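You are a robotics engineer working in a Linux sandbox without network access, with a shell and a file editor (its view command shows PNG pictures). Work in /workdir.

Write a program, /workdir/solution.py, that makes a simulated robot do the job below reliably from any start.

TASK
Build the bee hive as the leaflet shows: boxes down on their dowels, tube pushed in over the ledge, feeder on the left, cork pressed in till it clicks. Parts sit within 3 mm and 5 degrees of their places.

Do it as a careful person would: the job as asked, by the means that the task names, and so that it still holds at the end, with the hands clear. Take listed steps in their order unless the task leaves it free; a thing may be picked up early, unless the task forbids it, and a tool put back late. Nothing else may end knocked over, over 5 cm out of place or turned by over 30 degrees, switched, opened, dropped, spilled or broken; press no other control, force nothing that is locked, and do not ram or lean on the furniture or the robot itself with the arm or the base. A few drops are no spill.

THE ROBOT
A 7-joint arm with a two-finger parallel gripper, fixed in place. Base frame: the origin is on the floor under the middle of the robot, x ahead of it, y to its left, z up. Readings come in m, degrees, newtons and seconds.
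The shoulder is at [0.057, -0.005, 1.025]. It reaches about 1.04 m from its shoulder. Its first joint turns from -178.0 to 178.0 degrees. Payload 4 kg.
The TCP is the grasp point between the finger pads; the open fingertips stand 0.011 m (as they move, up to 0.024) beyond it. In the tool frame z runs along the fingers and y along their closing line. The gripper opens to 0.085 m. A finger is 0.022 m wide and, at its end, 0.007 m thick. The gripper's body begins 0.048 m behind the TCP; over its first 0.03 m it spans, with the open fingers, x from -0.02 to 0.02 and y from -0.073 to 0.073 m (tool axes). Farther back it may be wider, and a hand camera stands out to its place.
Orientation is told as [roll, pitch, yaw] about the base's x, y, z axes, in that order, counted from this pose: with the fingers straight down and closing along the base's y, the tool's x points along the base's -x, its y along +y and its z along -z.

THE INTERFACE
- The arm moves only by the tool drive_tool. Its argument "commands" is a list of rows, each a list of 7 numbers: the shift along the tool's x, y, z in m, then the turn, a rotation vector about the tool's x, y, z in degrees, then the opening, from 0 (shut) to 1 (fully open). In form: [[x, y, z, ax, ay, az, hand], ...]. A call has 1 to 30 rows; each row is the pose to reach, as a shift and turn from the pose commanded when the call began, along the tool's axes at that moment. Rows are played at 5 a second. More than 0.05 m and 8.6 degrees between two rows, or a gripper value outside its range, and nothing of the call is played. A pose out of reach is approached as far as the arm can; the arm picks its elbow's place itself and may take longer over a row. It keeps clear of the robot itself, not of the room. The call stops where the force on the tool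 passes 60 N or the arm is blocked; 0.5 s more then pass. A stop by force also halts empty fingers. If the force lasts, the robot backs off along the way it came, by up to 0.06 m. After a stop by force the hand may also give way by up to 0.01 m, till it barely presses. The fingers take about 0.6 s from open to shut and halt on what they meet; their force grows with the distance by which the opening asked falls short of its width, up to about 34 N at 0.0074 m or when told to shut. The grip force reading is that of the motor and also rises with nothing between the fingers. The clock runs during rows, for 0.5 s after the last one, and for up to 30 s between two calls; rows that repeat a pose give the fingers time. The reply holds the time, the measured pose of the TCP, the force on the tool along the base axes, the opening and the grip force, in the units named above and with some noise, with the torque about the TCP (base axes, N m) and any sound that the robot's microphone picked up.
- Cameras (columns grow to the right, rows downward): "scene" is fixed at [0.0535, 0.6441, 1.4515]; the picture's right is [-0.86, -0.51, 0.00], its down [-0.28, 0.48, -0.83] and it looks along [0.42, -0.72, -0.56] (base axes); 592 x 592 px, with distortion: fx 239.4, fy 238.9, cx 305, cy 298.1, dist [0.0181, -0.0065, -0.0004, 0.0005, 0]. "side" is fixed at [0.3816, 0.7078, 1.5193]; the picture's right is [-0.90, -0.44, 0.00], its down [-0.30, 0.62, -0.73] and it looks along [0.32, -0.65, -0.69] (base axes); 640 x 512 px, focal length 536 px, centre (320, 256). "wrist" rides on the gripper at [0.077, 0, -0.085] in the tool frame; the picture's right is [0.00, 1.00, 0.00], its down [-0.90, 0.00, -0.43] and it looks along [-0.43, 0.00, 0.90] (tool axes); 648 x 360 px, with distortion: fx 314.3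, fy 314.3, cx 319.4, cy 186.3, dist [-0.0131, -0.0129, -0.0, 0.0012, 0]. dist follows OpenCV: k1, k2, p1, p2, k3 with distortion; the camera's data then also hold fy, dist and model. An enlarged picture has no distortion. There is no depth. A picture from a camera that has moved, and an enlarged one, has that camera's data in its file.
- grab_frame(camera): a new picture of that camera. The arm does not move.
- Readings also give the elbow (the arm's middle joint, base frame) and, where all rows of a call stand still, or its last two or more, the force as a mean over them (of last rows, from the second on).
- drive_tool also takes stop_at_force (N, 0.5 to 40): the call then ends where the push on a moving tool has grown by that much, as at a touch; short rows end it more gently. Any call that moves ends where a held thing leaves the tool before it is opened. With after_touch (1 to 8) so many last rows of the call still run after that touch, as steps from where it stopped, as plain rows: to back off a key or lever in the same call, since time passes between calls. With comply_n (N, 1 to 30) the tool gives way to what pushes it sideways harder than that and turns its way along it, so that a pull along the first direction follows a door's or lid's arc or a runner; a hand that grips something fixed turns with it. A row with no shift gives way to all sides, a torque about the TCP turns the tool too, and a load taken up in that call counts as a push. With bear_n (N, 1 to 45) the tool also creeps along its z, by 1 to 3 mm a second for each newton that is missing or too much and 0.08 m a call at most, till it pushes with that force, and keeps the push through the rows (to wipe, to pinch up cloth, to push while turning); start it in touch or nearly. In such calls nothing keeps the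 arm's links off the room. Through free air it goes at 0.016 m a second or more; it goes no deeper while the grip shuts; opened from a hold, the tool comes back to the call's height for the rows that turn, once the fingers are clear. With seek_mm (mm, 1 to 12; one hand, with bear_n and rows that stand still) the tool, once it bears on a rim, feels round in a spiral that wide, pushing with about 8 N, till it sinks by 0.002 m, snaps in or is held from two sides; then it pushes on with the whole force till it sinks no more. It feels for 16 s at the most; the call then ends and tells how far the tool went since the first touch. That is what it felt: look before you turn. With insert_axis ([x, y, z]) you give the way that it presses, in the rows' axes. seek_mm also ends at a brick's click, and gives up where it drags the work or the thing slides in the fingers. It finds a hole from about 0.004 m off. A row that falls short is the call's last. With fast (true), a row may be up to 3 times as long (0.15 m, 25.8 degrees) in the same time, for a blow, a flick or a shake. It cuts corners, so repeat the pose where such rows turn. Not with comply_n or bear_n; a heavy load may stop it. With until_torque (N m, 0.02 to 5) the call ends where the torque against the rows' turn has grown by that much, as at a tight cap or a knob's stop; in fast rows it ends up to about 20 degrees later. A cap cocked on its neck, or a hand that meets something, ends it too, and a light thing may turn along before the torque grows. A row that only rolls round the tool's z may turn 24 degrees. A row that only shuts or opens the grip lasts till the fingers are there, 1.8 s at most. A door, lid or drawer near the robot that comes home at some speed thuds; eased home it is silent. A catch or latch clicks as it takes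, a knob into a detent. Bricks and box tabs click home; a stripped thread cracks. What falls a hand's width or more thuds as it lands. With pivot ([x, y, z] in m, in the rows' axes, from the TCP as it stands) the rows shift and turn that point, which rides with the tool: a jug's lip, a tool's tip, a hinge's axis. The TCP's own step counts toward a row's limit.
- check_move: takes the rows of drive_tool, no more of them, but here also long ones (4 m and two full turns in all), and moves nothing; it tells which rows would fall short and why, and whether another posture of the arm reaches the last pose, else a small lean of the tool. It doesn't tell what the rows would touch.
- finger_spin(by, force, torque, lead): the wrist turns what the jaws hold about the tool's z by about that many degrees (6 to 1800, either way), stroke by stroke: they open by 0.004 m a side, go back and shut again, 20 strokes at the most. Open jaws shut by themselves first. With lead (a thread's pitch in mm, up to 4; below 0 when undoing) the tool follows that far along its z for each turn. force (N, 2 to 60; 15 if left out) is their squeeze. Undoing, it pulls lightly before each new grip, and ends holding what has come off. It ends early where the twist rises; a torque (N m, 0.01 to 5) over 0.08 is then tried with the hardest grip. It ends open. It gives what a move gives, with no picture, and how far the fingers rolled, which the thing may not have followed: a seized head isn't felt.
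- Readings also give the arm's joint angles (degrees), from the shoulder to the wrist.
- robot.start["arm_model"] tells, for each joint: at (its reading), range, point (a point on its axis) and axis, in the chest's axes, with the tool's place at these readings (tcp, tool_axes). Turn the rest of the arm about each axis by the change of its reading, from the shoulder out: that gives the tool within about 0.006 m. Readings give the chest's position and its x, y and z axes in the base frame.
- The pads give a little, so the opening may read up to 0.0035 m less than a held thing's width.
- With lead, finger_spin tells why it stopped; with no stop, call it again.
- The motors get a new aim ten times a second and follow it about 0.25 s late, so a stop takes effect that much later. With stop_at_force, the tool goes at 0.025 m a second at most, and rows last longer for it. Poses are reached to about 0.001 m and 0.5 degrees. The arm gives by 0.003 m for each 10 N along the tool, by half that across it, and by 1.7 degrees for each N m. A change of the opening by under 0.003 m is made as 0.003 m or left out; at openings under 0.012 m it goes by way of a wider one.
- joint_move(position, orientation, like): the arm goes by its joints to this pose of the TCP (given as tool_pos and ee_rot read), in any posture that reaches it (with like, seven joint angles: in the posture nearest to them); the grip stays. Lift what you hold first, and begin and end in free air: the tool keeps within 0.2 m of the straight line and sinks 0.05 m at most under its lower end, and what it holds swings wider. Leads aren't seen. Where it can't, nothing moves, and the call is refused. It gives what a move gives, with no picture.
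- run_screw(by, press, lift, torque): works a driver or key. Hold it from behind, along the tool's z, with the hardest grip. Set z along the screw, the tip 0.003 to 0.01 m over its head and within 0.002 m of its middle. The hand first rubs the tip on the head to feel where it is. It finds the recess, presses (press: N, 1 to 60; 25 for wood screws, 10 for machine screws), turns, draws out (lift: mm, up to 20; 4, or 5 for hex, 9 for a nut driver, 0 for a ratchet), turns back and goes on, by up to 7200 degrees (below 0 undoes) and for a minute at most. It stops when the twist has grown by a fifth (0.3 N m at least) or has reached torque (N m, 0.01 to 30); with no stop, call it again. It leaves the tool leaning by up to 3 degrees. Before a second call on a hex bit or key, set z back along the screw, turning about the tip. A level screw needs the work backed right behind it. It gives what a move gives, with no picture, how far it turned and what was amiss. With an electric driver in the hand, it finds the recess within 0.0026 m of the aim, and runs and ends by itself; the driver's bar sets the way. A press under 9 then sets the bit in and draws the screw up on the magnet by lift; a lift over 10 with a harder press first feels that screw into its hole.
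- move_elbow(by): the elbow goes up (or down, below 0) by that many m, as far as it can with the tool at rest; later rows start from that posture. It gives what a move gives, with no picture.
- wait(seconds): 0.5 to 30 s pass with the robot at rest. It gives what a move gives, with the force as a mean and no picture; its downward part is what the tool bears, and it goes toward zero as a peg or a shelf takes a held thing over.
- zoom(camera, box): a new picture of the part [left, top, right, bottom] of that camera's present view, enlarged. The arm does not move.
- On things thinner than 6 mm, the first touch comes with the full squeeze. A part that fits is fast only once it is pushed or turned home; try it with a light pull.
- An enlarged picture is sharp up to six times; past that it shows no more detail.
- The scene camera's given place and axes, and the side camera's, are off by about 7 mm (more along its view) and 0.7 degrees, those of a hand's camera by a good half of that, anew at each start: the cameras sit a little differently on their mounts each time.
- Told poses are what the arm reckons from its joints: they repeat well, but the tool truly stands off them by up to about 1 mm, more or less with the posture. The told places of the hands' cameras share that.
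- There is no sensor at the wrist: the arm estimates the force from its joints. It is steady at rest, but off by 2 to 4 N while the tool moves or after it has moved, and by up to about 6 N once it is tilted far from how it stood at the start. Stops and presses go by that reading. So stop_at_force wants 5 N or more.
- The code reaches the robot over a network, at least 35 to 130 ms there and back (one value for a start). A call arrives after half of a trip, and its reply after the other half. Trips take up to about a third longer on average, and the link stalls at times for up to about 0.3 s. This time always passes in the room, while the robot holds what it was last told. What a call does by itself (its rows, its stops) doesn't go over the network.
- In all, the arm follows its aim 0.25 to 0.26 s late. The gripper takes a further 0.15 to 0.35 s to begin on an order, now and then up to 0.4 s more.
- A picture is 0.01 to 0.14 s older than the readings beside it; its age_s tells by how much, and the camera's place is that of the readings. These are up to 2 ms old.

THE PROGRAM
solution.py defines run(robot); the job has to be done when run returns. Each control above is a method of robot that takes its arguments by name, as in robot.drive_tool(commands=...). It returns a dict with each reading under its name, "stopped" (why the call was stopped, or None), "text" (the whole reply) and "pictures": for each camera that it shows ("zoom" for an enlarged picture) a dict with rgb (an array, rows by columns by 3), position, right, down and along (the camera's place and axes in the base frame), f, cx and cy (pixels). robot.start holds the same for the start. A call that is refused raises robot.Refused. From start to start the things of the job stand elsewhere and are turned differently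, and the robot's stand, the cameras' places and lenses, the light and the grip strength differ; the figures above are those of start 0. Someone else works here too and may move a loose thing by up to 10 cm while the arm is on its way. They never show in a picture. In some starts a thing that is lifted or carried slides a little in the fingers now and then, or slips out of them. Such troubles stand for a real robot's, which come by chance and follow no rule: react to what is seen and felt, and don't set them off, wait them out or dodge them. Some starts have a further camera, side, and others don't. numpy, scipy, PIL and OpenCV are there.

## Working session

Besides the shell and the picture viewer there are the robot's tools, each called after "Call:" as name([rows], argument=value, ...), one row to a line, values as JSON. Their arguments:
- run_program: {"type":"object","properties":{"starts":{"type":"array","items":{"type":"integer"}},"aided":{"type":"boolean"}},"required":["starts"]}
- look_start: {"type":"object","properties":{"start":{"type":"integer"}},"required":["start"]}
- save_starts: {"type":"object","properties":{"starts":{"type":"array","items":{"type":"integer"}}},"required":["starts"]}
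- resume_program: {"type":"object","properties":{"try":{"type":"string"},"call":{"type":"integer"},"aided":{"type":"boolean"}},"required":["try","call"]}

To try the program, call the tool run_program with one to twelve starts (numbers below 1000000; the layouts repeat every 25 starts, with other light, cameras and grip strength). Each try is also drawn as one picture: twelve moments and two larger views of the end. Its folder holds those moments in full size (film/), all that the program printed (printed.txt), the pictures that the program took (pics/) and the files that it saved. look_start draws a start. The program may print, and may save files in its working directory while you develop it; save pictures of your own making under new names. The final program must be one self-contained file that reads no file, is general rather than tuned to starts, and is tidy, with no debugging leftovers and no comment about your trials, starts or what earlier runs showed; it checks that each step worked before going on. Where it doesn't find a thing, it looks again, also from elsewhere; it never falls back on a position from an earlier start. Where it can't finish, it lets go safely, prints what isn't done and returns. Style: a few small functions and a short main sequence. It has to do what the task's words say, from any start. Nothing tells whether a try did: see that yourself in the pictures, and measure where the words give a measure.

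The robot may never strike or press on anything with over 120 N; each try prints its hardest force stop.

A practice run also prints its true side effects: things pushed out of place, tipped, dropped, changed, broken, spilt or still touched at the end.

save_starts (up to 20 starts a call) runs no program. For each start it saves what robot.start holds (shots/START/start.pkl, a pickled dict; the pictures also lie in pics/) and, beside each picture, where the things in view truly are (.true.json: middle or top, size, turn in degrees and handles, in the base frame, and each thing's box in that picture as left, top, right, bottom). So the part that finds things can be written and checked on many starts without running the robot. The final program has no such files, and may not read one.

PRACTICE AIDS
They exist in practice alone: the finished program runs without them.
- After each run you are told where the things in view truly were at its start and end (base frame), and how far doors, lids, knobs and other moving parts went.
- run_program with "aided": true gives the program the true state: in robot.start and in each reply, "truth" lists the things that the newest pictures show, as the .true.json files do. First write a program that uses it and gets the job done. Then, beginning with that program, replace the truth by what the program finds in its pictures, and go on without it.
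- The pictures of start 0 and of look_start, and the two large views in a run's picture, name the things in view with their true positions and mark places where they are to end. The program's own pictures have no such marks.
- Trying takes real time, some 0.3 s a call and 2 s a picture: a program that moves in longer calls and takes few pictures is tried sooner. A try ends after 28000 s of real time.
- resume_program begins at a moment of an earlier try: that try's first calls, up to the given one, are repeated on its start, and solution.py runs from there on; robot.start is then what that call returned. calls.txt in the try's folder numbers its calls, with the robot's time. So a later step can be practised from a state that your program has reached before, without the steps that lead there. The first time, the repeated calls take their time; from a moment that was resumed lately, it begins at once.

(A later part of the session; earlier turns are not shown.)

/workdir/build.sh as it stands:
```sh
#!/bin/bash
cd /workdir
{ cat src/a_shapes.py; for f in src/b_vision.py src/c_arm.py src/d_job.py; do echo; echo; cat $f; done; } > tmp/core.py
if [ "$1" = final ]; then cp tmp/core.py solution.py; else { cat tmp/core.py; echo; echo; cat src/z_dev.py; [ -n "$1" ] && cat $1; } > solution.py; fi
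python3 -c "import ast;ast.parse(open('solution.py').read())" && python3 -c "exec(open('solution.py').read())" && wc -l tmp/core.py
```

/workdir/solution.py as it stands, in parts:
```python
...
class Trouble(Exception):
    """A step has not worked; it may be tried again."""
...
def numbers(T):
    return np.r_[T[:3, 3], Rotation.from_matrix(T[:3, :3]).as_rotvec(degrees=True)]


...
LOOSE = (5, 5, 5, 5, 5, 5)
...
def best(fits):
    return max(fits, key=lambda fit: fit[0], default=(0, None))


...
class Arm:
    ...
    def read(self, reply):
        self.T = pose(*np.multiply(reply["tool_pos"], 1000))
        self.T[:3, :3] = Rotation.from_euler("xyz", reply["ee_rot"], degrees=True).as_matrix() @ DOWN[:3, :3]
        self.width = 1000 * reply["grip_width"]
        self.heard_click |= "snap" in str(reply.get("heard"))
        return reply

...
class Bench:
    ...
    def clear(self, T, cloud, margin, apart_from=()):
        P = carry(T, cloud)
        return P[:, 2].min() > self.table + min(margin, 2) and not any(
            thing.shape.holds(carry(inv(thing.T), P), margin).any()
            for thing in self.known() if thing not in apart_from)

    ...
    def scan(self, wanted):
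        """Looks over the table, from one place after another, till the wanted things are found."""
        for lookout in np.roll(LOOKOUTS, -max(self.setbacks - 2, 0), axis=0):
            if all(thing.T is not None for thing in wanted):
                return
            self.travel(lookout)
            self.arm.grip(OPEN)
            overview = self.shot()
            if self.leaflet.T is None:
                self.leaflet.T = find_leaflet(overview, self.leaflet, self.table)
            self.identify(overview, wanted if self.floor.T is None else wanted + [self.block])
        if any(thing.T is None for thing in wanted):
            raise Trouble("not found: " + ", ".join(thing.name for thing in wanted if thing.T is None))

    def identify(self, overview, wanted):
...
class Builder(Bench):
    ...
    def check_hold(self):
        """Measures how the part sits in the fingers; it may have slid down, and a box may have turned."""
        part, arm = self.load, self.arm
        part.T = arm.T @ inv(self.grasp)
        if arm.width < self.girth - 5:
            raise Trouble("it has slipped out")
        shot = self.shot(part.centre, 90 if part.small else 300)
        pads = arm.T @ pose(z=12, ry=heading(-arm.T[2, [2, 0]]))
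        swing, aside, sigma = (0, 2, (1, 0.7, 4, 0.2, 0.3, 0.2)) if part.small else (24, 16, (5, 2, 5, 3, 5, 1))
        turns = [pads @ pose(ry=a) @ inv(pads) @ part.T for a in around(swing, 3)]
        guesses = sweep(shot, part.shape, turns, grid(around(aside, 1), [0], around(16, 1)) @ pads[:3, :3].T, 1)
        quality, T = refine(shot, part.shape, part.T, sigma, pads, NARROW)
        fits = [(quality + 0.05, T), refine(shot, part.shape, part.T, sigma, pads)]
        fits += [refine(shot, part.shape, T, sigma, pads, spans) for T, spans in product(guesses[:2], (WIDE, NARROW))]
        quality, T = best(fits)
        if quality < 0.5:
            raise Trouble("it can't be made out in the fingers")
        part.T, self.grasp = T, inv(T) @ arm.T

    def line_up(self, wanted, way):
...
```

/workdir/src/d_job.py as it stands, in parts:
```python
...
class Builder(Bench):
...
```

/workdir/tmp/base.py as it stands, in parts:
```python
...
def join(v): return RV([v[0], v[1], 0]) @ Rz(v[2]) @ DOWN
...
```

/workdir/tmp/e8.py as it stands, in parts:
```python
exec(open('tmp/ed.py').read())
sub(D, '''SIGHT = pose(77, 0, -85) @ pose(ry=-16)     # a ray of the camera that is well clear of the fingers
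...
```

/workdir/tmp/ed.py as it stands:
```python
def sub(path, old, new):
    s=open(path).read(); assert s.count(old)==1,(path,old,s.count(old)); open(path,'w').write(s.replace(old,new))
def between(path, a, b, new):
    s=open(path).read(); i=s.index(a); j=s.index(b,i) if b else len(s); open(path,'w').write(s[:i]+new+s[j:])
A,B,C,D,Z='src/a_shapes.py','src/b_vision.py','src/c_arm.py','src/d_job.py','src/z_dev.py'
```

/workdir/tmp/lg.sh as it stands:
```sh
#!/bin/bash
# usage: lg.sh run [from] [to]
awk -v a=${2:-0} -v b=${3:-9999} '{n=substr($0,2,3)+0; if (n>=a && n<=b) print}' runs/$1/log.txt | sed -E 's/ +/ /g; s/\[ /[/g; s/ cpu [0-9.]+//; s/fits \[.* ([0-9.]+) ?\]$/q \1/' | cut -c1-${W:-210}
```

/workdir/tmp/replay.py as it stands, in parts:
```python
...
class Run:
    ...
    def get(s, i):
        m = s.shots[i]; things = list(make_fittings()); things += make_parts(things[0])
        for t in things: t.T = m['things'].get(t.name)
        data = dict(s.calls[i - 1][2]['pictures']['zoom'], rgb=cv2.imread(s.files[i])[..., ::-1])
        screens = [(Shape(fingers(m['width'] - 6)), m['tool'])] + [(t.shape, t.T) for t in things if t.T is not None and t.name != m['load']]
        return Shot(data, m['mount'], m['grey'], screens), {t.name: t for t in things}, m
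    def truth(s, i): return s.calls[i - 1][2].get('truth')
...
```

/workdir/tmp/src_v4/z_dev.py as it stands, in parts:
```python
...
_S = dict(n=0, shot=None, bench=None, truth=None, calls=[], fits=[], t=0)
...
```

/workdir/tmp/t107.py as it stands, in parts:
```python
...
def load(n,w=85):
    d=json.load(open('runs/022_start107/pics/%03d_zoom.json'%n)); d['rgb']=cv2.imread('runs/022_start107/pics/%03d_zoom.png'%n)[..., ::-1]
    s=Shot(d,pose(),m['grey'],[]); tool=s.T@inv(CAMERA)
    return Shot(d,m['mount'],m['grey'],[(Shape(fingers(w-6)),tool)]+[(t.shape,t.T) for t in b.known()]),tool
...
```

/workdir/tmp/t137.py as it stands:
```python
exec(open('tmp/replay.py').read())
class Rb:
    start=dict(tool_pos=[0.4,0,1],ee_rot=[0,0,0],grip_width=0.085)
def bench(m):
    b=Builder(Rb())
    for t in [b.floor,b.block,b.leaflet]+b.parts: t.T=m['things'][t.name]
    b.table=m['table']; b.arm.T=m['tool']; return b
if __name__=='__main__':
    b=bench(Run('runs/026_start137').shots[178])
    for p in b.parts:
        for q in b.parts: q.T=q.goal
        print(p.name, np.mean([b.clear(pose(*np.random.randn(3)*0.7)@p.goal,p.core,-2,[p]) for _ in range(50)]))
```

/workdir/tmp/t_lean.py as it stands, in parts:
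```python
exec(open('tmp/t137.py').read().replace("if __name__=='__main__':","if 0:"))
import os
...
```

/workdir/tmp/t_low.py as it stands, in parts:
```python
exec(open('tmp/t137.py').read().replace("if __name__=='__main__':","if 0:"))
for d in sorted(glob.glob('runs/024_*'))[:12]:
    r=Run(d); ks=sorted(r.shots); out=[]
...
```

Call:
run_program(starts=[156,157,158,159,160,161,162,163,164,165,166,167], aided=true)

```text
start 156: the program ran to its end; ended at 311 s after 146 calls; force stops 0; side effects: none; picture: runs/043_start156/film.png
truly, at the start (base frame, m): blue nest box middle [0.473, 0.23, 0.77], turned -77.0 degrees; green brood box middle [0.696, 0.232, 0.77], turned -87.0 degrees; yellow honey box middle [0.484, -0.163, 0.763], turned 102.0 degrees; yellow honey box middle [0.715, -0.125, 0.763], turned -16.0 degrees; red hive lid middle [0.633, -0.374, 0.759], turned 156.0 degrees; syrup feeder middle [0.504, 0.503, 0.77], turned -176.0 degrees; bamboo entrance tube middle [0.524, 0.424, 0.75], turned -97.0 degrees; cork middle [0.464, 0.39, 0.755], turned -101.0 degrees; feeder block middle [0.62, 0.38, 0.751], turned -90.0 degrees
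truly, at the end (base frame, m): blue nest box middle [0.571, 0.04, 0.8], turned -90.0 degrees; green brood box middle [0.696, 0.232, 0.77], turned -87.0 degrees; yellow honey box middle [0.484, -0.163, 0.763], turned 102.0 degrees; yellow honey box middle [0.715, -0.125, 0.763], turned -16.0 degrees; red hive lid middle [0.633, -0.374, 0.759], turned 156.0 degrees; syrup feeder middle [0.504, 0.503, 0.77], turned -176.0 degrees; bamboo entrance tube middle [0.5, 0.04, 0.795], turned -94.0 degrees; cork middle [0.464, 0.39, 0.755], turned -101.0 degrees
DROP at [-108.   85.    1.] w 0.0 -> [(array([-108.,  113.,  -20.]), -73.0)]
entrance tube: dropped on purpose
Not done: the cork's click
built 8 calls 146 time 311.0 cpu 99

start 157: the program ran to its end; ended at 365 s after 166 calls; force stops 0; side effects: none; picture: runs/043_start157/film.png
truly, at the start (base frame, m): blue nest box middle [0.471, 0.306, 0.77], turned -114.0 degrees; green brood box middle [0.661, 0.273, 0.77], turned -97.0 degrees; yellow honey box middle [0.507, -0.138, 0.763], turned -81.0 degrees; yellow honey box middle [0.785, -0.029, 0.763], turned -106.0 degrees; red hive lid middle [0.502, -0.378, 0.759], turned 47.0 degrees; syrup feeder middle [0.629, 0.496, 0.77], turned 64.0 degrees; bamboo entrance tube middle [0.428, 0.462, 0.75], turned -102.0 degrees; cork middle [0.526, 0.436, 0.755], turned 163.0 degrees
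truly, at the end (base frame, m): blue nest box middle [0.571, 0.09, 0.8], turned -90.0 degrees; green brood box middle [0.661, 0.273, 0.77], turned -97.0 degrees; yellow honey box middle [0.507, -0.138, 0.763], turned -81.0 degrees; yellow honey box middle [0.785, -0.029, 0.763], turned -106.0 degrees; red hive lid middle [0.502, -0.378, 0.759], turned 47.0 degrees; syrup feeder middle [0.629, 0.496, 0.77], turned 64.0 degrees; bamboo entrance tube middle [0.5, 0.089, 0.795], turned 105.0 degrees; cork middle [0.531, 0.434, 0.755], turned 176.0 degrees
DROP at [-121.  136.   -9.] w 19.2 -> [(array([-124.,  114.,  -18.]), -94.0)]
entrance tube: dropped on purpose
entrance tube: it has been moved
entrance tube: it is not where it was
Not done: the cork's click
built 8 calls 166 time 364.9 cpu 108

start 158: the program ran to its end; ended at 283 s after 133 calls; force stops 0; side effects: none; picture: runs/043_start158/film.png
truly, at the start (base frame, m): blue nest box middle [0.515, 0.322, 0.77], turned -84.0 degrees; green brood box middle [0.774, 0.268, 0.77], turned 45.0 degrees; yellow honey box middle [0.57, -0.125, 0.763], turned 77.0 degrees; yellow honey box middle [0.851, 0.027, 0.763], turned 71.0 degrees; red hive lid middle [0.697, -0.329, 0.759], turned 48.0 degrees; syrup feeder middle [0.754, 0.484, 0.77], turned -60.0 degrees; bamboo entrance tube middle [0.524, 0.431, 0.75], turned -93.0 degrees; cork middle [0.476, 0.53, 0.755], turned 78.0 degrees
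truly, at the end (base frame, m): blue nest box middle [0.621, 0.09, 0.8], turned -90.0 degrees; green brood box middle [0.774, 0.268, 0.77], turned 45.0 degrees; yellow honey box middle [0.57, -0.125, 0.763], turned 77.0 degrees; yellow honey box middle [0.851, 0.027, 0.763], turned 71.0 degrees; red hive lid middle [0.697, -0.329, 0.759], turned 48.0 degrees; syrup feeder middle [0.754, 0.484, 0.77], turned -60.0 degrees; bamboo entrance tube middle [0.55, 0.09, 0.795], turned 73.0 degrees; cork middle [0.476, 0.53, 0.755], turned 78.0 degrees
DROP at [-109.   48.   17.] w 0.0 -> [(array([-109.,   42.,   -9.]), 86.0)]
entrance tube: dropped on purpose
Not done: the cork's click
built 8 calls 133 time 282.8 cpu 102

start 159: the program ran to its end; ended at 266 s after 131 calls; force stops 0; side effects: none; picture: runs/043_start159/film.png
truly, at the start (base frame, m): blue nest box middle [0.463, 0.307, 0.77], turned -1.0 degrees; green brood box middle [0.666, 0.26, 0.77], turned -104.0 degrees; yellow honey box middle [0.539, -0.175, 0.763], turned -92.0 degrees; yellow honey box middle [0.784, -0.032, 0.763], turned -129.0 degrees; red hive lid middle [0.572, -0.399, 0.759], turned 134.0 degrees; syrup feeder middle [0.705, 0.402, 0.757], turned -151.0 degrees; bamboo entrance tube middle [0.428, 0.455, 0.75], turned -80.0 degrees; cork middle [0.527, 0.462, 0.755], turned 111.0 degrees; feeder block middle [0.61, 0.451, 0.751], turned -55.0 degrees
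truly, at the end (base frame, m): blue nest box middle [0.571, 0.09, 0.8], turned -90.0 degrees; green brood box middle [0.666, 0.26, 0.77], turned -104.0 degrees; yellow honey box middle [0.539, -0.175, 0.763], turned -92.0 degrees; yellow honey box middle [0.784, -0.032, 0.763], turned -129.0 degrees; red hive lid middle [0.572, -0.399, 0.759], turned 134.0 degrees; syrup feeder middle [0.705, 0.402, 0.757], turned -151.0 degrees; bamboo entrance tube middle [0.5, 0.09, 0.795], turned -86.0 degrees; cork middle [0.527, 0.462, 0.755], turned 111.0 degrees
DROP at [-115.   77.    2.] w 0.0 -> [(array([-115.,   70.,   -9.]), -87.0)]
entrance tube: dropped on purpose
Not done: the cork's click
built 8 calls 131 time 265.9 cpu 86

start 160: the program ran to its end; ended at 334 s after 148 calls; force stops 0; side effects: none; picture: runs/043_start160/film.png
truly, at the start (base frame, m): blue nest box middle [0.529, 0.316, 0.77], turned 82.0 degrees; green brood box middle [0.706, 0.347, 0.77], turned -90.0 degrees; yellow honey box middle [0.561, -0.071, 0.763], turned -163.0 degrees; yellow honey box middle [0.769, 0.02, 0.763], turned 159.0 degrees; red hive lid middle [0.657, -0.361, 0.759], turned -38.0 degrees; syrup feeder middle [0.722, 0.56, 0.77], turned 12.0 degrees; bamboo entrance tube middle [0.48, 0.459, 0.75], turned -104.0 degrees; cork middle [0.61, 0.517, 0.755], turned -102.0 degrees
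truly, at the end (base frame, m): blue nest box middle [0.621, 0.139, 0.8], turned -90.0 degrees; green brood box middle [0.706, 0.347, 0.77], turned -90.0 degrees; yellow honey box middle [0.561, -0.071, 0.763], turned -163.0 degrees; yellow honey box middle [0.769, 0.02, 0.763], turned 159.0 degrees; red hive lid middle [0.657, -0.361, 0.759], turned -38.0 degrees; syrup feeder middle [0.722, 0.56, 0.77], turned 12.0 degrees; bamboo entrance tube middle [0.55, 0.139, 0.795], turned -91.0 degrees; cork middle [0.61, 0.517, 0.755], turned -102.0 degrees
DROP at [-118.   92.    2.] w 0.0 -> [(array([-123.,  108.,  -21.]), -87.0)]
entrance tube: dropped on purpose
Not done: the cork's click
built 8 calls 148 time 334.2 cpu 104

start 161: the program ran to its end; ended at 227 s after 112 calls; force stops 0; side effects: none; picture: runs/043_start161/film.png
truly, at the start (base frame, m): blue nest box middle [0.53, 0.258, 0.77], turned -91.0 degrees; green brood box middle [0.788, 0.187, 0.77], turned -65.0 degrees; yellow honey box middle [0.539, -0.176, 0.763], turned -176.0 degrees; yellow honey box middle [0.86, -0.123, 0.763], turned 119.0 degrees; red hive lid middle [0.589, -0.397, 0.759], turned -94.0 degrees; syrup feeder middle [0.638, 0.324, 0.77], turned 104.0 degrees; bamboo entrance tube middle [0.535, 0.361, 0.75], turned -85.0 degrees; cork middle [0.634, 0.471, 0.755], turned 157.0 degrees
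truly, at the end (base frame, m): blue nest box middle [0.621, 0.039, 0.8], turned -90.0 degrees; green brood box middle [0.788, 0.187, 0.77], turned -65.0 degrees; yellow honey box middle [0.539, -0.176, 0.763], turned -176.0 degrees; yellow honey box middle [0.86, -0.123, 0.763], turned 119.0 degrees; red hive lid middle [0.589, -0.397, 0.759], turned -94.0 degrees; syrup feeder middle [0.638, 0.324, 0.77], turned 104.0 degrees; bamboo entrance tube middle [0.55, 0.039, 0.795], turned -85.0 degrees; cork middle [0.634, 0.471, 0.755], turned 157.0 degrees
DROP at [-109.   15.   21.] w 0.0 -> [(array([-158.,   14.,  -20.]), -104.0)]
entrance tube: dropped on purpose
Not done: the cork's click
built 8 calls 112 time 226.8 cpu 75

start 162: the program ran to its end; ended at 346 s after 166 calls; force stops 0; side effects: none; picture: runs/043_start162/film.png
truly, at the start (base frame, m): blue nest box middle [0.493, 0.332, 0.77], turned -102.0 degrees; green brood box middle [0.736, 0.271, 0.77], turned 139.0 degrees; yellow honey box middle [0.533, -0.115, 0.763], turned -95.0 degrees; yellow honey box middle [0.741, 0.051, 0.763], turned 157.0 degrees; red hive lid middle [0.668, -0.29, 0.759], turned 96.0 degrees; syrup feeder middle [0.701, 0.483, 0.77], turned 170.0 degrees; bamboo entrance tube middle [0.534, 0.527, 0.75], turned -69.0 degrees; cork middle [0.46, 0.45, 0.755], turned -111.0 degrees
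truly, at the end (base frame, m): blue nest box middle [0.571, 0.14, 0.8], turned -90.0 degrees; green brood box middle [0.736, 0.271, 0.77], turned 139.0 degrees; yellow honey box middle [0.533, -0.115, 0.763], turned -95.0 degrees; yellow honey box middle [0.741, 0.051, 0.763], turned 157.0 degrees; red hive lid middle [0.668, -0.29, 0.759], turned 96.0 degrees; syrup feeder middle [0.701, 0.483, 0.77], turned 170.0 degrees; bamboo entrance tube middle [0.5, 0.14, 0.795], turned 92.0 degrees; cork middle [0.46, 0.45, 0.755], turned -111.0 degrees
DROP at [-108.  116.   -7.] w 0.0 -> [(array([-107.,   99.,  -20.]), 90.0)]
entrance tube: dropped on purpose
Not done: the cork's click
built 8 calls 166 time 346.1 cpu 133

start 163: the program ran to its end; ended at 1785 s after 602 calls; force stops 0; side effects: none; picture: runs/043_start163/film.png
truly, at the start (base frame, m): blue nest box middle [0.489, 0.13, 0.77], turned -87.0 degrees; green brood box middle [0.683, 0.122, 0.77], turned 79.0 degrees; yellow honey box middle [0.509, -0.269, 0.763], turned -28.0 degrees; yellow honey box middle [0.77, -0.19, 0.763], turned -83.0 degrees; red hive lid middle [0.625, -0.492, 0.759], turned -121.0 degrees; syrup feeder middle [0.559, 0.389, 0.77], turned 96.0 degrees; bamboo entrance tube middle [0.449, 0.291, 0.75], turned -72.0 degrees; cork middle [0.512, 0.299, 0.755], turned -155.0 degrees
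truly, at the end (base frame, m): blue nest box middle [0.57, -0.06, 0.8], turned -90.0 degrees; green brood box middle [0.683, 0.122, 0.77], turned 79.0 degrees; yellow honey box middle [0.509, -0.269, 0.763], turned -28.0 degrees; yellow honey box middle [0.77, -0.19, 0.763], turned -83.0 degrees; red hive lid middle [0.625, -0.492, 0.759], turned -121.0 degrees; syrup feeder middle [0.559, 0.389, 0.77], turned 96.0 degrees; bamboo entrance tube middle [0.52, 0.284, 0.75], turned 72.0 degrees; cork middle [0.516, 0.31, 0.755], turned -153.0 degrees
DROP at [-109.   31.   21.] w 0.0 -> [(array([-49., 344., -21.]), 72.0)]
entrance tube: dropped on purpose
entrance tube: not found: entrance tube
entrance tube: not found: entrance tube
entrance tube: not found: entrance tube
entrance tube: not found: entrance tube
entrance tube: not found: entrance tube
entrance tube: not found: entrance tube
entrance tube: not found: entrance tube
Not done: entrance tube, brood box, lower honey box, upper honey box, lid, cork, feeder, the cork's click
built 1 calls 602 time 1784.5 cpu 1319

start 164: the program ran to its end; ended at 249 s after 118 calls; force stops 0; side effects: none; picture: runs/043_start164/film.png
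truly, at the start (base frame, m): blue nest box middle [0.471, 0.216, 0.77], turned -91.0 degrees; green brood box middle [0.746, 0.129, 0.77], turned -93.0 degrees; yellow honey box middle [0.464, -0.2, 0.763], turned -93.0 degrees; yellow honey box middle [0.694, -0.157, 0.763], turned 178.0 degrees; red hive lid middle [0.629, -0.443, 0.759], turned 98.0 degrees; syrup feeder middle [0.543, 0.357, 0.77], turned -3.0 degrees; bamboo entrance tube middle [0.482, 0.429, 0.75], turned -120.0 degrees; cork middle [0.611, 0.504, 0.755], turned 152.0 degrees
truly, at the end (base frame, m): blue nest box middle [0.571, 0.039, 0.8], turned -90.0 degrees; green brood box middle [0.746, 0.129, 0.77], turned -93.0 degrees; yellow honey box middle [0.464, -0.2, 0.763], turned -93.0 degrees; yellow honey box middle [0.694, -0.157, 0.763], turned 178.0 degrees; red hive lid middle [0.629, -0.443, 0.759], turned 98.0 degrees; syrup feeder middle [0.543, 0.357, 0.77], turned -3.0 degrees; bamboo entrance tube middle [0.5, 0.039, 0.795], turned -89.0 degrees; cork middle [0.611, 0.504, 0.755], turned 152.0 degrees
DROP at [-108.   61.   13.] w 0.0 -> [(array([-109.,   67.,   -8.]), -90.0)]
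entrance tube: dropped on purpose
Not done: the cork's click
built 8 calls 118 time 248.9 cpu 83

start 165: the program ran to its end; ended at 325 s after 162 calls; force stops 0; side effects: none; picture: runs/043_start165/film.png
truly, at the start (base frame, m): blue nest box middle [0.527, 0.225, 0.77], turned -100.0 degrees; green brood box middle [0.708, 0.242, 0.77], turned -81.0 degrees; yellow honey box middle [0.532, -0.174, 0.763], turned 39.0 degrees; yellow honey box middle [0.778, -0.142, 0.763], turned 20.0 degrees; red hive lid middle [0.595, -0.407, 0.759], turned 170.0 degrees; syrup feeder middle [0.718, 0.481, 0.77], turned -47.0 degrees; bamboo entrance tube middle [0.525, 0.367, 0.75], turned -96.0 degrees; cork middle [0.592, 0.419, 0.755], turned -93.0 degrees; feeder block middle [0.67, 0.38, 0.751], turned -90.0 degrees
truly, at the end (base frame, m): blue nest box middle [0.621, 0.04, 0.8], turned -90.0 degrees; green brood box middle [0.708, 0.242, 0.77], turned -81.0 degrees; yellow honey box middle [0.532, -0.174, 0.763], turned 39.0 degrees; yellow honey box middle [0.778, -0.142, 0.763], turned 20.0 degrees; red hive lid middle [0.595, -0.407, 0.759], turned 170.0 degrees; syrup feeder middle [0.718, 0.481, 0.77], turned -47.0 degrees; bamboo entrance tube middle [0.55, 0.04, 0.795], turned -85.0 degrees; cork middle [0.592, 0.419, 0.755], turned -93.0 degrees
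nest box: it has been moved
DROP at [-109.  102.   -1.] w 0.0 -> [(array([-112.,  102.,  -20.]), -78.0)]
entrance tube: dropped on purpose
Not done: the cork's click
built 8 calls 162 time 325.0 cpu 103

start 166: the program ran to its end; ended at 320 s after 150 calls; force stops 0; side effects: none; picture: runs/043_start166/film.png
truly, at the start (base frame, m): blue nest box middle [0.481, 0.245, 0.77], turned 175.0 degrees; green brood box middle [0.73, 0.198, 0.77], turned -166.0 degrees; yellow honey box middle [0.502, -0.153, 0.763], turned -8.0 degrees; yellow honey box middle [0.702, -0.117, 0.763], turned 20.0 degrees; red hive lid middle [0.556, -0.371, 0.759], turned 138.0 degrees; syrup feeder middle [0.612, 0.462, 0.77], turned -132.0 degrees; bamboo entrance tube middle [0.439, 0.417, 0.75], turned -111.0 degrees; cork middle [0.542, 0.41, 0.755], turned -155.0 degrees; feeder block middle [0.62, 0.38, 0.751], turned -90.0 degrees
truly, at the end (base frame, m): blue nest box middle [0.571, 0.04, 0.8], turned -90.0 degrees; green brood box middle [0.73, 0.198, 0.77], turned -166.0 degrees; yellow honey box middle [0.502, -0.153, 0.763], turned -8.0 degrees; yellow honey box middle [0.702, -0.117, 0.763], turned 20.0 degrees; red hive lid middle [0.556, -0.371, 0.759], turned 138.0 degrees; syrup feeder middle [0.612, 0.462, 0.77], turned -132.0 degrees; bamboo entrance tube middle [0.5, 0.041, 0.795], turned 95.0 degrees; cork middle [0.542, 0.41, 0.755], turned -155.0 degrees
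DROP at [-113.   86.    1.] w 0.0 -> [(array([-119.,  120.,  -21.]), 120.0)]
entrance tube: dropped on purpose
Not done: the cork's click
built 8 calls 150 time 320.4 cpu 100

start 167: the program ran to its end; ended at 642 s after 251 calls; force stops 0; side effects: none; picture: runs/043_start167/film.png
truly, at the start (base frame, m): blue nest box middle [0.522, 0.146, 0.77], turned -80.0 degrees; green brood box middle [0.69, 0.148, 0.77], turned 179.0 degrees; yellow honey box middle [0.548, -0.245, 0.763], turned 170.0 degrees; yellow honey box middle [0.796, -0.217, 0.763], turned 123.0 degrees; red hive lid middle [0.631, -0.531, 0.759], turned 149.0 degrees; syrup feeder middle [0.6, 0.385, 0.77], turned -28.0 degrees; bamboo entrance tube middle [0.504, 0.314, 0.75], turned -64.0 degrees; cork middle [0.581, 0.287, 0.755], turned -147.0 degrees
truly, at the end (base frame, m): blue nest box middle [0.62, -0.06, 0.8], turned -90.0 degrees; green brood box middle [0.69, 0.148, 0.77], turned 179.0 degrees; yellow honey box middle [0.548, -0.245, 0.763], turned 170.0 degrees; yellow honey box middle [0.796, -0.217, 0.763], turned 123.0 degrees; red hive lid middle [0.631, -0.531, 0.759], turned 149.0 degrees; syrup feeder middle [0.6, 0.385, 0.77], turned -28.0 degrees; bamboo entrance tube middle [0.585, 0.041, 0.75], turned 101.0 degrees; cork middle [0.581, 0.287, 0.755], turned -147.0 degrees
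DROP at [-110.  101.   -1.] w 0.0 -> [(array([-112.,  106.,  -21.]), -83.0)]
entrance tube: dropped on purpose
entrance tube: it has been moved
entrance tube: it is not where it was
entrance tube: it can't be made out in the fingers
entrance tube: it can't be made out in the fingers
entrance tube: it can't be made out in the fingers
entrance tube: it can't be made out in the fingers
entrance tube: it can't be made out in the fingers
Not done: entrance tube, brood box, lower honey box, upper honey box, lid, cork, feeder, the cork's click
built 1 calls 251 time 642.1 cpu 250
```

```bash
cd /workdir && cp tmp/final_v4.py solution.py
```

```text
(no output)
```

```bash
cd /workdir && W=230 tmp/lg.sh 043_start167 95 200 | grep -v recognise | head -40; echo; tmp/lg.sh 043_start163 75 130 | head -60
```

```text
[99 206] pick TROUBLE it has been moved q 0.19
[104 216] locate TROUBLE it is not where it was q 0.4
[127 288] locate entrance tube at [613.67 61.28 752.48 121.76 11.22 -121.75] off goal [-44.71 122.38 -36.4 0.35 -16.59 179.23] err [1.1 -0.48 1.48] yawerr 0.5 tilt 47 q 0.95
[128 288] check_neighbours [0.95] fits [0.95]
[128 288] plan entrance tube final False grasp 19 w52 pick 26.7 [587. 56. 770. 1. -6. 101.] place 42.2 [523. 146. 768. 0. 0. 135.] fits []
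[137 322] pick width 52.6 q 0.95
[141 332] check_hold change [-0.22 0.33 1.34 -0.02 -0. 0.03] off goal [-25.38 226.09 35.83 35.42 -35.21 84.54] w 52.6 err [0.11 -0.41 3.47] yawerr 97.2 tilt 50 q 0.48
[143 334] check_hold TROUBLE it can't be made out in the fingers q 0.48
[146 348] drive_tool {'stop_at_force': 8} pos [0.5879, 0.0569, 0.7702] F [-1.5, 0.4, 0.9] M [0.05, -0.22, 0.04] w 0.0526 STOP stopped in row 20: touch as the tool got
[153 358] locate entrance tube at [612.67 58.55 752.69 121.6 11.53 -121.59] off goal [-44.5 119.65 -35.4 0.35 -17.05 179.18] err [1.13 -0.34 1.69] yawerr -0.2 tilt 64 q 0.89
[154 358] check_neighbours [0.87] fits [0.87]
[154 358] plan entrance tube final False grasp 19 w52 pick 24.9 [587. 54. 769. 1. -3. 101.] place 42.3 [523. 146. 768. 0. 0. 135.] fits []
[163 392] pick width 52.6 q 0.97
[167 402] check_hold TROUBLE it can't be made out in the fingers q 0.43
[171 416] drive_tool {'stop_at_force': 8} pos [0.5861, 0.0542, 0.7693] F [-2.2, -0.9, -0.2] M [0.25, -0.31, 0.08] w 0.0526 STOP stopped in row 21: touch as the tool got
[178 427] locate entrance tube at [613.62 45.77 752.61 121.56 11.6 -121.55] off goal [-44.57 106.87 -36.36 0.35 -17.16 179.17] err [1.09 -0.15 1.61] yawerr 179.9 tilt 133 q 0.91
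[179 427] check_neighbours [0.93] fits [0.93]
[179 427] plan entrance tube final False grasp 19 w52 pick 50.7 [589. 41. 770. -1. 6. 101.] place 42.6 [523. 146. 768. 0. 0. 135.] fits []
[188 462] pick width 52.9 q 0.81
[192 472] check_hold TROUBLE it can't be made out in the fingers q 0.42
[196 487] drive_tool {'stop_at_force': 8} pos [0.5876, 0.0414, 0.7726] F [-0.9, -0.2, 1.1] M [0.17, -0.11, 0.0] w 0.0529 STOP stopped in row 17: touch as the tool got

[80 177] locate nest box at [569.76 -59.84 770.52 -0.07 -0.17 0.41] off goal [0.53 0.12 -0.68 -0.07 -0.17 -0.07] err [-0.33 0.2 1.02] yawerr 0.4 tilt 0 q 0.92
[83 182] recognise entrance tube [453. 295.] level 741 0.97
[83 182] locate entrance tube at [474.36 298.53 751.95 117.53 18.63 -117.58] off goal [-43.33 359.06 48.9 0.29 -27.53 177.79] err [0.64 -0.51 1.96] yawerr -180.0 tilt 15 q 0.97
[84 182] check_neighbours [0.86] fits [0.86]
[84 182] plan entrance tube final True grasp 10 w21 pick 0.0 [436. 286. 768. -0. 0. 198.] place 9.6 [485. -60. 811. -0. -0. 180.] fits []
[93 199] pick width 20.8 q 0.93
[103 223] recognise entrance tube [848. 644.] level 741 0.56
[104 223] recognise entrance tube [533. 272.] level 741 0.55
[105 223] recognise entrance tube [512. 317.] level 741 0.43
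[106 223] recognise entrance tube [495. -64.] level 741 0.31
[106 223] recognise entrance tube [499. -61.] level 771 0.38
[106 223] recognise entrance tube [496. -63.] level 751 0.39
[106 223] recognise entrance tube [499. -61.] level 770 0.38
[106 223] recognise entrance tube [506. -55.] level 821 0.53
[110 244] recognise entrance tube [530. 278.] level 741 0.86
[111 244] recognise entrance tube [641. 629.] level 741 0.33
[112 244] recognise entrance tube [734. 629.] level 741 0.40
[113 244] recognise entrance tube [536. 626.] level 741 0.41
[114 244] recognise entrance tube [755. 599.] level 741 0.41
[115 244] recognise entrance tube [860. 623.] level 741 0.34
[116 244] recognise entrance tube [500. -81.] level 741 0.37
[116 244] recognise entrance tube [500. -63.] level 771 0.31
[116 244] recognise entrance tube [500. -75.] level 751 0.26
[116 244] recognise entrance tube [500. -64.] level 770 0.31
[116 244] recognise entrance tube [499. -33.] level 821 0.25
[120 277] recognise entrance tube [1019. 5.] level 741 0.33
[121 277] recognise entrance tube [359. -850.] level 741 0.26
[122 277] recognise entrance tube [500. -47.] level 741 0.84
[122 277] recognise entrance tube [500. -59.] level 771 0.70
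[122 277] recognise entrance tube [500. -51.] level 751 0.85
[122 277] recognise entrance tube [500. -58.] level 770 0.74
[122 277] recognise entrance tube [500. -77.] level 821 0.43
[126 297] recognise entrance tube [533. 275.] level 741 0.87
[127 297] recognise entrance tube [833. 578.] level 741 0.30
[128 297] recognise entrance tube [644. 575.] level 741 0.17
[129 297] recognise entrance tube [734. 578.] level 741 0.18
[130 297] recognise entrance tube [488. -75.] level 741 0.77
[130 297] recognise entrance tube [498. -62.] level 771 0.35
[130 297] recognise entrance tube [492. -70.] level 751 0.24
[130 297] recognise entrance tube [498. -63.] level 770 0.34
[130 297] recognise entrance tube [514. -42.] level 821 0.32
```

```bash
cd /workdir && ls runs/043_start167/ | grep -E "v1[2-9]" | tr '\n' ' '; python3 - <<'EOF'
import cv2,glob,numpy as np
g=lambda p: glob.glob('/workdir/runs/'+p)[0]
fs=[g('043_start167/v127*'),g('043_start167/v141*'),g('043_start167/v143*'),g('043_start167/v167*'),g('043_start163/v110*'),g('043_start163/v126*')]
ims=[cv2.resize(cv2.imread(f),(648,360)) for f in fs]
cv2.imwrite('/workdir/tmp/a.png',np.vstack([np.hstack(ims[i:i+2]) for i in range(0,6,2)]))
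EOF
```

```text
v120_identify.jpg v123_scan.jpg v124_identify.jpg v127_face.jpg v128_check_neighbours.jpg v133_pick.jpg v141_check_hold.jpg v143_check_hold.jpg v153_face.jpg v154_check_neighbours.jpg v159_pick.jpg v167_check_hold.jpg v178_face.jpg v179_check_neighbours.jpg v184_pick.jpg v192_check_hold.jpg 
```

View /workdir/tmp/a.png

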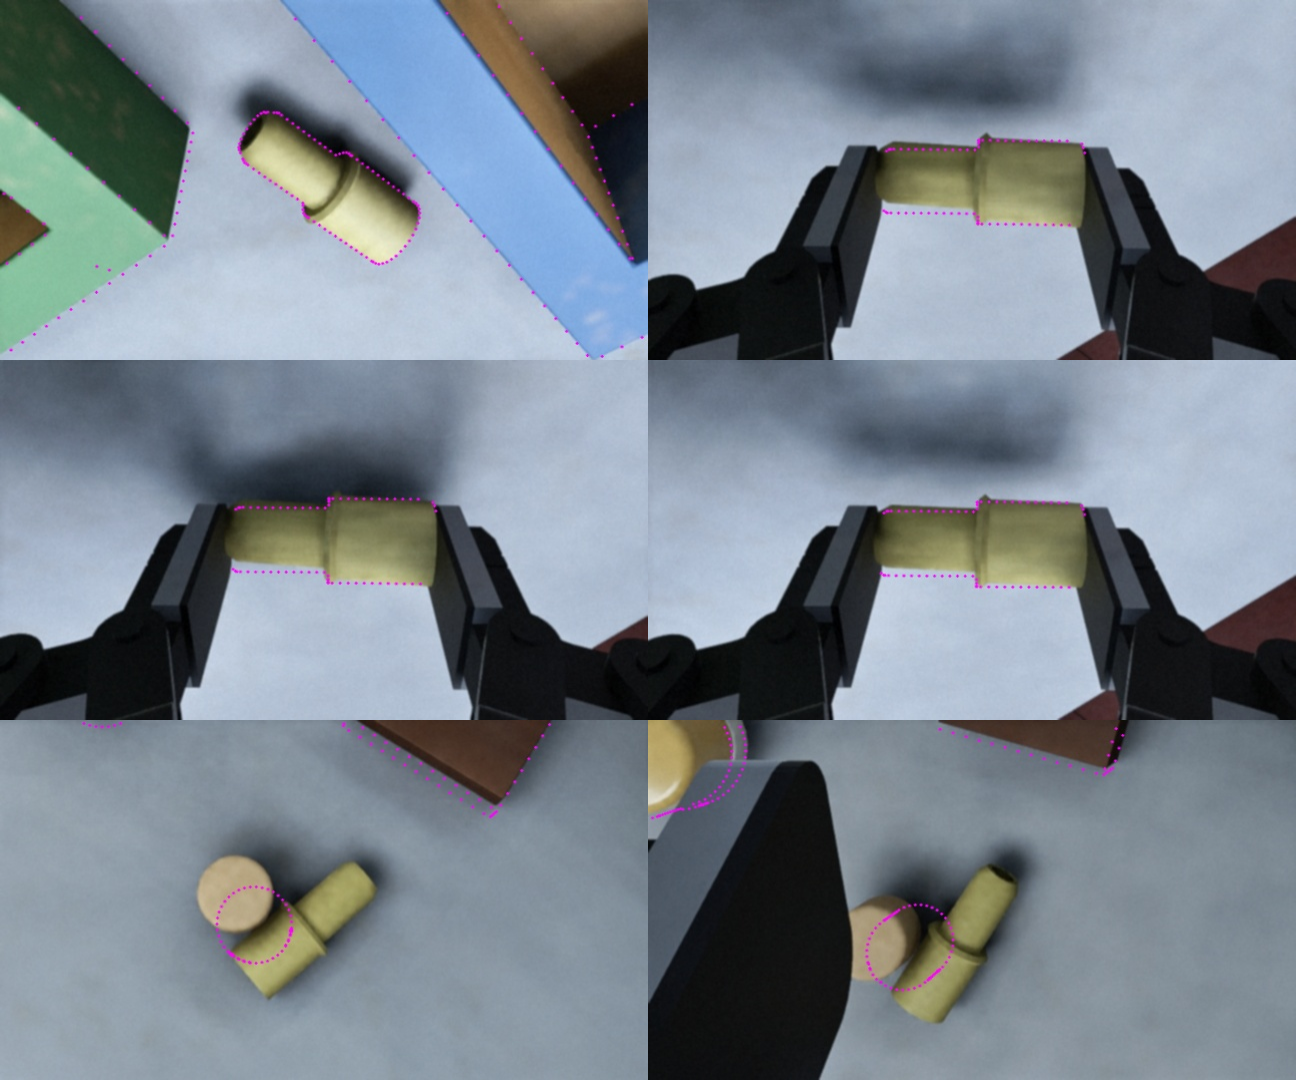

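```bash
cd /workdir && cat > tmp/e9.py <<'EOF'
exec(open('tmp/ed.py').read())
sub(D, '''        quality, T = best(fits)
        if quality < 0.5:
            raise Trouble("it can't''', '''        quality, T = best(fits)
        if quality < 0.5:
            quality, T = refine(shot, part.shape, T, LOOSE)
        if quality < 0.5:
            raise Trouble("it can't''')
sub(D, '''        if any(thing.T is None for thing in wanted):
            raise Trouble("not found: " + ", ".join(thing.name for thing in wanted if thing.T is None))
''', '''        missing = [thing.name for thing in wanted if thing.T is None]
        if missing:
            for part in self.parts:     # it may lie where another loose part is wrongly thought to be
                part.T = None if part.loose else part.T
            raise Trouble("not found: " + ", ".join(missing))
''')
EOF
python3 tmp/e9.py && ./build.sh tmp/sab3.py && cp solution.py tmp/sab3_full.py && cp tmp/final_v4.py solution.py && cat > tmp/t_hold2.py <<'EOF'
exec(open('tmp/t137.py').read().replace("if __name__=='__main__':","if 0:"))
r=Run('runs/043_start167')
for k in [k for k in sorted(r.shots) if r.shots[k]['load']=='entrance tube']:
    shot,things,m=r.get(k); b=bench(m); p=b.parts[1]; b.load,b.grasp,b.girth=p,m['grasp'],m['width']; b.arm.width=m['width']
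    b.shot=lambda *a: shot
    qs=[]; _r=refine
    def refine(*a,**kw):
        x=_r(*a,**kw); qs.append(x[0]); return x
    try: b.check_hold(); ok='ok'
    except Trouble as e: ok=str(e)
    refine=_r
    t=[t for t in r.truth(k) if 'tube' in t['name']][0]
    print(k,ok,np.array(qs),'err',p.centre-np.array(t['centre'])*1000,numbers(inv(b.grasp)@m['grasp']))
EOF
python3 tmp/t_hold2.py; grep -n "thud\|DROP" runs/043_start163/log.txt | head; sed -n 93,104p runs/043_start163/calls.txt; sed -n 125,145p runs/043_start167/calls.txt
```

```text
1107 tmp/core.py
141 ok [0.48 0.33 0.43 0.36] err [ 0.11 -0.41  3.47] [-0.22  0.33  1.34 -0.02 -0.    0.03]
143 ok [0.4  0.32 0.37 0.48 0.97] err [ 0.2  -0.32  2.35] [ 0.19 -1.61  1.52 -5.47 -0.    0.05]
167 ok [0.43 0.39 0.42 0.42 0.97] err [0.35 0.25 1.49] [-0.42 -0.6   2.14 -2.87 -0.    0.51]
192 ok [0.42 0.36 0.39 0.39 0.97] err [ 0.03 -0.32  1.96] [ 0.09  0.68  2.78  3.32 -1.61 -1.34]
217 ok [0.44 0.4  0.39 0.43 0.96] err [ 0.14 -0.32  2.04] [ 0.27  0.29  2.6   2.4  -2.23 -1.19]
242 ok [0.41 0.39 0.41 0.42 0.96] err [-0.27  0.19  1.8 ] [ 0.22  1.44  2.77  4.93 -1.12 -0.3 ]
93 199.0 s drive_tool
94 207.4 s drive_tool
95 212.4 s drive_tool
96 215.0 s wait
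97 215.1 s zoom
98 216.7 s drive_tool
99 219.5 s drive_tool
100 220.7 s drive_tool
101 222.7 s drive_tool
102 222.8 s zoom
103 223.2 s zoom
104 225.8 s zoom
125 286.8 s drive_tool
126 287.9 s drive_tool
127 288.0 s zoom
128 293.4 s zoom
129 310.7 s drive_tool
130 312.8 s drive_tool
131 314.1 s drive_tool
132 315.3 s drive_tool
133 315.3 s zoom
134 318.2 s drive_tool
135 319.4 s drive_tool
136 320.9 s drive_tool
137 322.3 s drive_tool
138 327.4 s drive_tool
139 331.0 s drive_tool
140 332.2 s drive_tool
141 332.3 s zoom
142 334.0 s drive_tool
143 334.1 s zoom
144 341.7 s drive_tool
145 342.9 s drive_tool
```

```bash
cd /workdir && cat > tmp/e10.py <<'EOF'
exec(open('tmp/ed.py').read())
sub(D, '''        quality, T = best(fits)
        if quality < 0.5:
            quality, T = refine(shot, part.shape, T, LOOSE)
''', '''        quality, T = refine(shot, part.shape, part.T, LOOSE)
        quality, T = best(fits + [(quality - 0.25, T)])
''')
EOF
python3 tmp/e10.py && ./build.sh && cp tmp/final_v4.py solution.py && cat > tmp/t_hold3.py <<'EOF'
import os; os.environ['OMP_NUM_THREADS']='1'; os.environ['OPENBLAS_NUM_THREADS']='1'
exec(open('tmp/t137.py').read().replace("if __name__=='__main__':","if 0:"))
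from multiprocessing import Pool
cv2.setNumThreads(1)
qs=[]; _r=refine
def refine(*a,**kw):
    x=_r(*a,**kw); qs.append(x[0]); return x
def one(d):
    r=Run(d); out=[]
    for k in [k for k in sorted(r.shots) if r.shots[k]['load']]:
        shot,things,m=r.get(k); b=bench(m); p=next(q for q in b.parts if q.name==m['load']); b.load,b.grasp,b.girth=p,m['grasp'],m['width']; b.arm.width=m['width']
        b.shot=lambda *a: shot; qs.clear()
        try: b.check_hold()
        except Trouble as e: pass
        out.append((d[5:],k,p.name,max([qs[0]+0.05]+qs[1:-1]),qs[-1]))
    return out
if __name__=='__main__':
    ds=sorted(glob.glob('runs/024_*')+glob.glob('runs/027_*')+glob.glob('runs/033_*')+glob.glob('runs/043_*'))
    with Pool(os.cpu_count()) as P: res=sum(P.map(one,ds),[])
    print(len(res))
    for n in dict.fromkeys(x[2] for x in res):
        a=np.array([x[3:] for x in res if x[2]==n]); print(n,len(a),'tight min %.2f med %.2f; gain max %.2f'%(a[:,0].min(),np.median(a[:,0]),(a[:,1]-a[:,0]).max()))
    for x in res:
        if x[4]-x[3]>0.12: print(x)
EOF
nproc; time python3 tmp/t_hold3.py
```

```text
1106 tmp/core.py
2
680
nest box 89 tight min 0.82 med 0.96; gain max 0.00
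entrance tube 136 tight min 0.46 med 0.94; gain max 0.51
brood box 86 tight min 0.82 med 0.91; gain max 0.00
lower honey box 68 tight min 0.73 med 0.91; gain max 0.01
upper honey box 70 tight min 0.73 med 0.85; gain max 0.00
lid 76 tight min 0.86 med 0.95; gain max -0.03
cork 74 tight min 0.85 med 1.02; gain max 0.12
feeder 81 tight min 0.69 med 0.90; gain max 0.15
('024_start119', 305, 'feeder', np.float64(0.7540816326530613), np.float64(0.9081632653061225))
('027_start147', 243, 'cork', np.float64(0.8543478260869566), np.float64(0.9761904761904762))
('043_start167', 141, 'entrance tube', np.float64(0.5269230769230769), np.float64(0.9692307692307692))
('043_start167', 143, 'entrance tube', np.float64(0.47619047619047616), np.float64(0.9701492537313433))
('043_start167', 167, 'entrance tube', np.float64(0.48283582089552235), np.float64(0.96875))
('043_start167', 192, 'entrance tube', np.float64(0.467910447761194), np.float64(0.96))
('043_start167', 217, 'entrance tube', np.float64(0.49117647058823527), np.float64(0.9733333333333334))
('043_start167', 242, 'entrance tube', np.float64(0.4642857142857143), np.float64(0.9714285714285714))
real	6m13.427s
user	10m51.293s
sys	0m18.577s
```

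```bash
cd /workdir && cat > tmp/mk_state.py <<'EOF'
import pickle, sys, numpy as np
d, k = sys.argv[1], int(sys.argv[2])
sh = pickle.load(open(f'runs/{d}/calls.pkl', 'rb'))['shots']; m = sh[min(j for j in sh if j >= k)]
L = lambda T: None if T is None else np.round(T, 5).tolist()
open('tmp/res.py', 'w').write(f'''
_init = Builder.__init__
def _init2(self, robot):
    _init(self, robot)
    robot.start = dict(robot.start, pictures=robot._r.grab_frame(camera='wrist')['pictures'])
    things = {({n: L(T) for n, T in m['things'].items()})!r}
    for t in [self.floor, self.block, self.leaflet] + self.parts: t.T = None if things[t.name] is None else np.array(things[t.name])
    self.mount, self.grey, self.table, self.calibrated = np.array({L(m['mount'])}), np.array({L(m['grey'])}), {m['table']}, True
    self.parts[0].loose = False; self.arm.opening = 0; self.setbacks = 1; _S['bench'] = self
Builder.__init__ = _init2
_adv = Builder.advance
def _adv2(self, part):
    _adv(self, part)
    if not self.parts[1].loose:
        for q in self.parts: q.loose = False
Builder.advance = _adv2
''')
EOF
python3 tmp/mk_state.py 043_start163 102 && ./build.sh tmp/res.py
```

```text
1106 tmp/core.py
```

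Call:
resume_program(try="043_start163", call=101, aided=true)

```text
start 163: the program ran to its end; ended at 654 s after 124 calls; force stops 0; side effects: none; picture: runs/044_start163/film.png
truly, at the start (base frame, m): blue nest box middle [0.489, 0.13, 0.77], turned -87.0 degrees; green brood box middle [0.683, 0.122, 0.77], turned 79.0 degrees; yellow honey box middle [0.509, -0.269, 0.763], turned -28.0 degrees; yellow honey box middle [0.77, -0.19, 0.763], turned -83.0 degrees; red hive lid middle [0.625, -0.492, 0.759], turned -121.0 degrees; syrup feeder middle [0.559, 0.389, 0.77], turned 96.0 degrees; bamboo entrance tube middle [0.449, 0.291, 0.75], turned -72.0 degrees; cork middle [0.512, 0.299, 0.755], turned -155.0 degrees
truly, at the end (base frame, m): blue nest box middle [0.57, -0.06, 0.8], turned -90.0 degrees; green brood box middle [0.683, 0.122, 0.77], turned 79.0 degrees; yellow honey box middle [0.509, -0.269, 0.763], turned -28.0 degrees; yellow honey box middle [0.77, -0.19, 0.763], turned -83.0 degrees; red hive lid middle [0.625, -0.492, 0.759], turned -121.0 degrees; syrup feeder middle [0.559, 0.389, 0.77], turned 96.0 degrees; bamboo entrance tube middle [0.52, 0.284, 0.75], turned 72.0 degrees; cork middle [0.516, 0.31, 0.755], turned -153.0 degrees
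entrance tube: not found: entrance tube
entrance tube: there is no way to take it
entrance tube: there is no way to take it
entrance tube: there is no way to take it
entrance tube: there is no way to take it
entrance tube: there is no way to take it
entrance tube: there is no way to take it
Not done: entrance tube, brood box, lower honey box, upper honey box, lid, cork, feeder, the cork's click
built 1 calls 123 time 654.4 cpu 339
```

```bash
cd /workdir && python3 tmp/mk_state.py 043_start167 127 && ./build.sh tmp/res.py
```

```text
1106 tmp/core.py
```

Call:
resume_program(try="043_start167", call=126, aided=true)

```text
start 167: the program ran to its end; ended at 348 s after 31 calls; force stops 0; side effects: none; picture: runs/045_start167/film.png
truly, at the start (base frame, m): blue nest box middle [0.522, 0.146, 0.77], turned -80.0 degrees; green brood box middle [0.69, 0.148, 0.77], turned 179.0 degrees; yellow honey box middle [0.548, -0.245, 0.763], turned 170.0 degrees; yellow honey box middle [0.796, -0.217, 0.763], turned 123.0 degrees; red hive lid middle [0.631, -0.531, 0.759], turned 149.0 degrees; syrup feeder middle [0.6, 0.385, 0.77], turned -28.0 degrees; bamboo entrance tube middle [0.504, 0.314, 0.75], turned -64.0 degrees; cork middle [0.581, 0.287, 0.755], turned -147.0 degrees
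truly, at the end (base frame, m): blue nest box middle [0.621, -0.06, 0.8], turned -90.0 degrees; green brood box middle [0.69, 0.148, 0.77], turned 179.0 degrees; yellow honey box middle [0.548, -0.245, 0.763], turned 170.0 degrees; yellow honey box middle [0.796, -0.217, 0.763], turned 123.0 degrees; red hive lid middle [0.631, -0.531, 0.759], turned 149.0 degrees; syrup feeder middle [0.6, 0.385, 0.77], turned -28.0 degrees; bamboo entrance tube middle [0.55, -0.061, 0.795], turned -84.0 degrees; cork middle [0.581, 0.287, 0.755], turned -147.0 degrees
Not done: the cork's click
built 8 calls 30 time 347.8 cpu 14
```

```bash
cd /workdir && python3 tmp/mk_state.py 040_start213 13 && ./build.sh tmp/res.py; grep -n "" runs/040_start213/calls.txt | sed -n 104,112p
```

```text
1106 tmp/core.py
104:104 242.9 s drive_tool
105:105 244.3 s drive_tool
106:106 245.5 s drive_tool
107:107 247.5 s drive_tool
108:108 247.6 s zoom
109:109 256.1 s drive_tool
110:110 257.3 s drive_tool
111:111 257.4 s zoom
112:112 257.9 s zoom
```

Call:
resume_program(try="040_start213", call=108, aided=true)

```text
start 213: the program ran to its end; ended at 406 s after 35 calls; force stops 0; side effects: none; picture: runs/046_start213/film.png
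truly, at the start (base frame, m): blue nest box middle [0.489, 0.13, 0.77], turned -87.0 degrees; green brood box middle [0.683, 0.122, 0.77], turned 79.0 degrees; yellow honey box middle [0.509, -0.269, 0.763], turned -28.0 degrees; yellow honey box middle [0.77, -0.19, 0.763], turned -83.0 degrees; red hive lid middle [0.625, -0.492, 0.759], turned -121.0 degrees; syrup feeder middle [0.559, 0.389, 0.77], turned 96.0 degrees; bamboo entrance tube middle [0.449, 0.291, 0.75], turned -72.0 degrees; cork middle [0.512, 0.299, 0.755], turned -155.0 degrees; feeder block middle [0.62, 0.28, 0.751], turned -90.0 degrees
truly, at the end (base frame, m): blue nest box middle [0.57, -0.06, 0.8], turned -90.0 degrees; green brood box middle [0.683, 0.122, 0.77], turned 79.0 degrees; yellow honey box middle [0.509, -0.269, 0.763], turned -28.0 degrees; yellow honey box middle [0.77, -0.19, 0.763], turned -83.0 degrees; red hive lid middle [0.625, -0.492, 0.759], turned -121.0 degrees; syrup feeder middle [0.559, 0.389, 0.77], turned 96.0 degrees; bamboo entrance tube middle [0.439, -0.065, 0.764], turned -77.0 degrees; cork middle [0.512, 0.299, 0.755], turned -155.0 degrees
entrance tube: there is no way to take it
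entrance tube: there is no way to take it
entrance tube: there is no way to take it
entrance tube: there is no way to take it
entrance tube: there is no way to take it
entrance tube: there is no way to take it
entrance tube: there is no way to take it
Not done: entrance tube, brood box, lower honey box, upper honey box, lid, cork, feeder, the cork's click
built 1 calls 34 time 406.3 cpu 120
```

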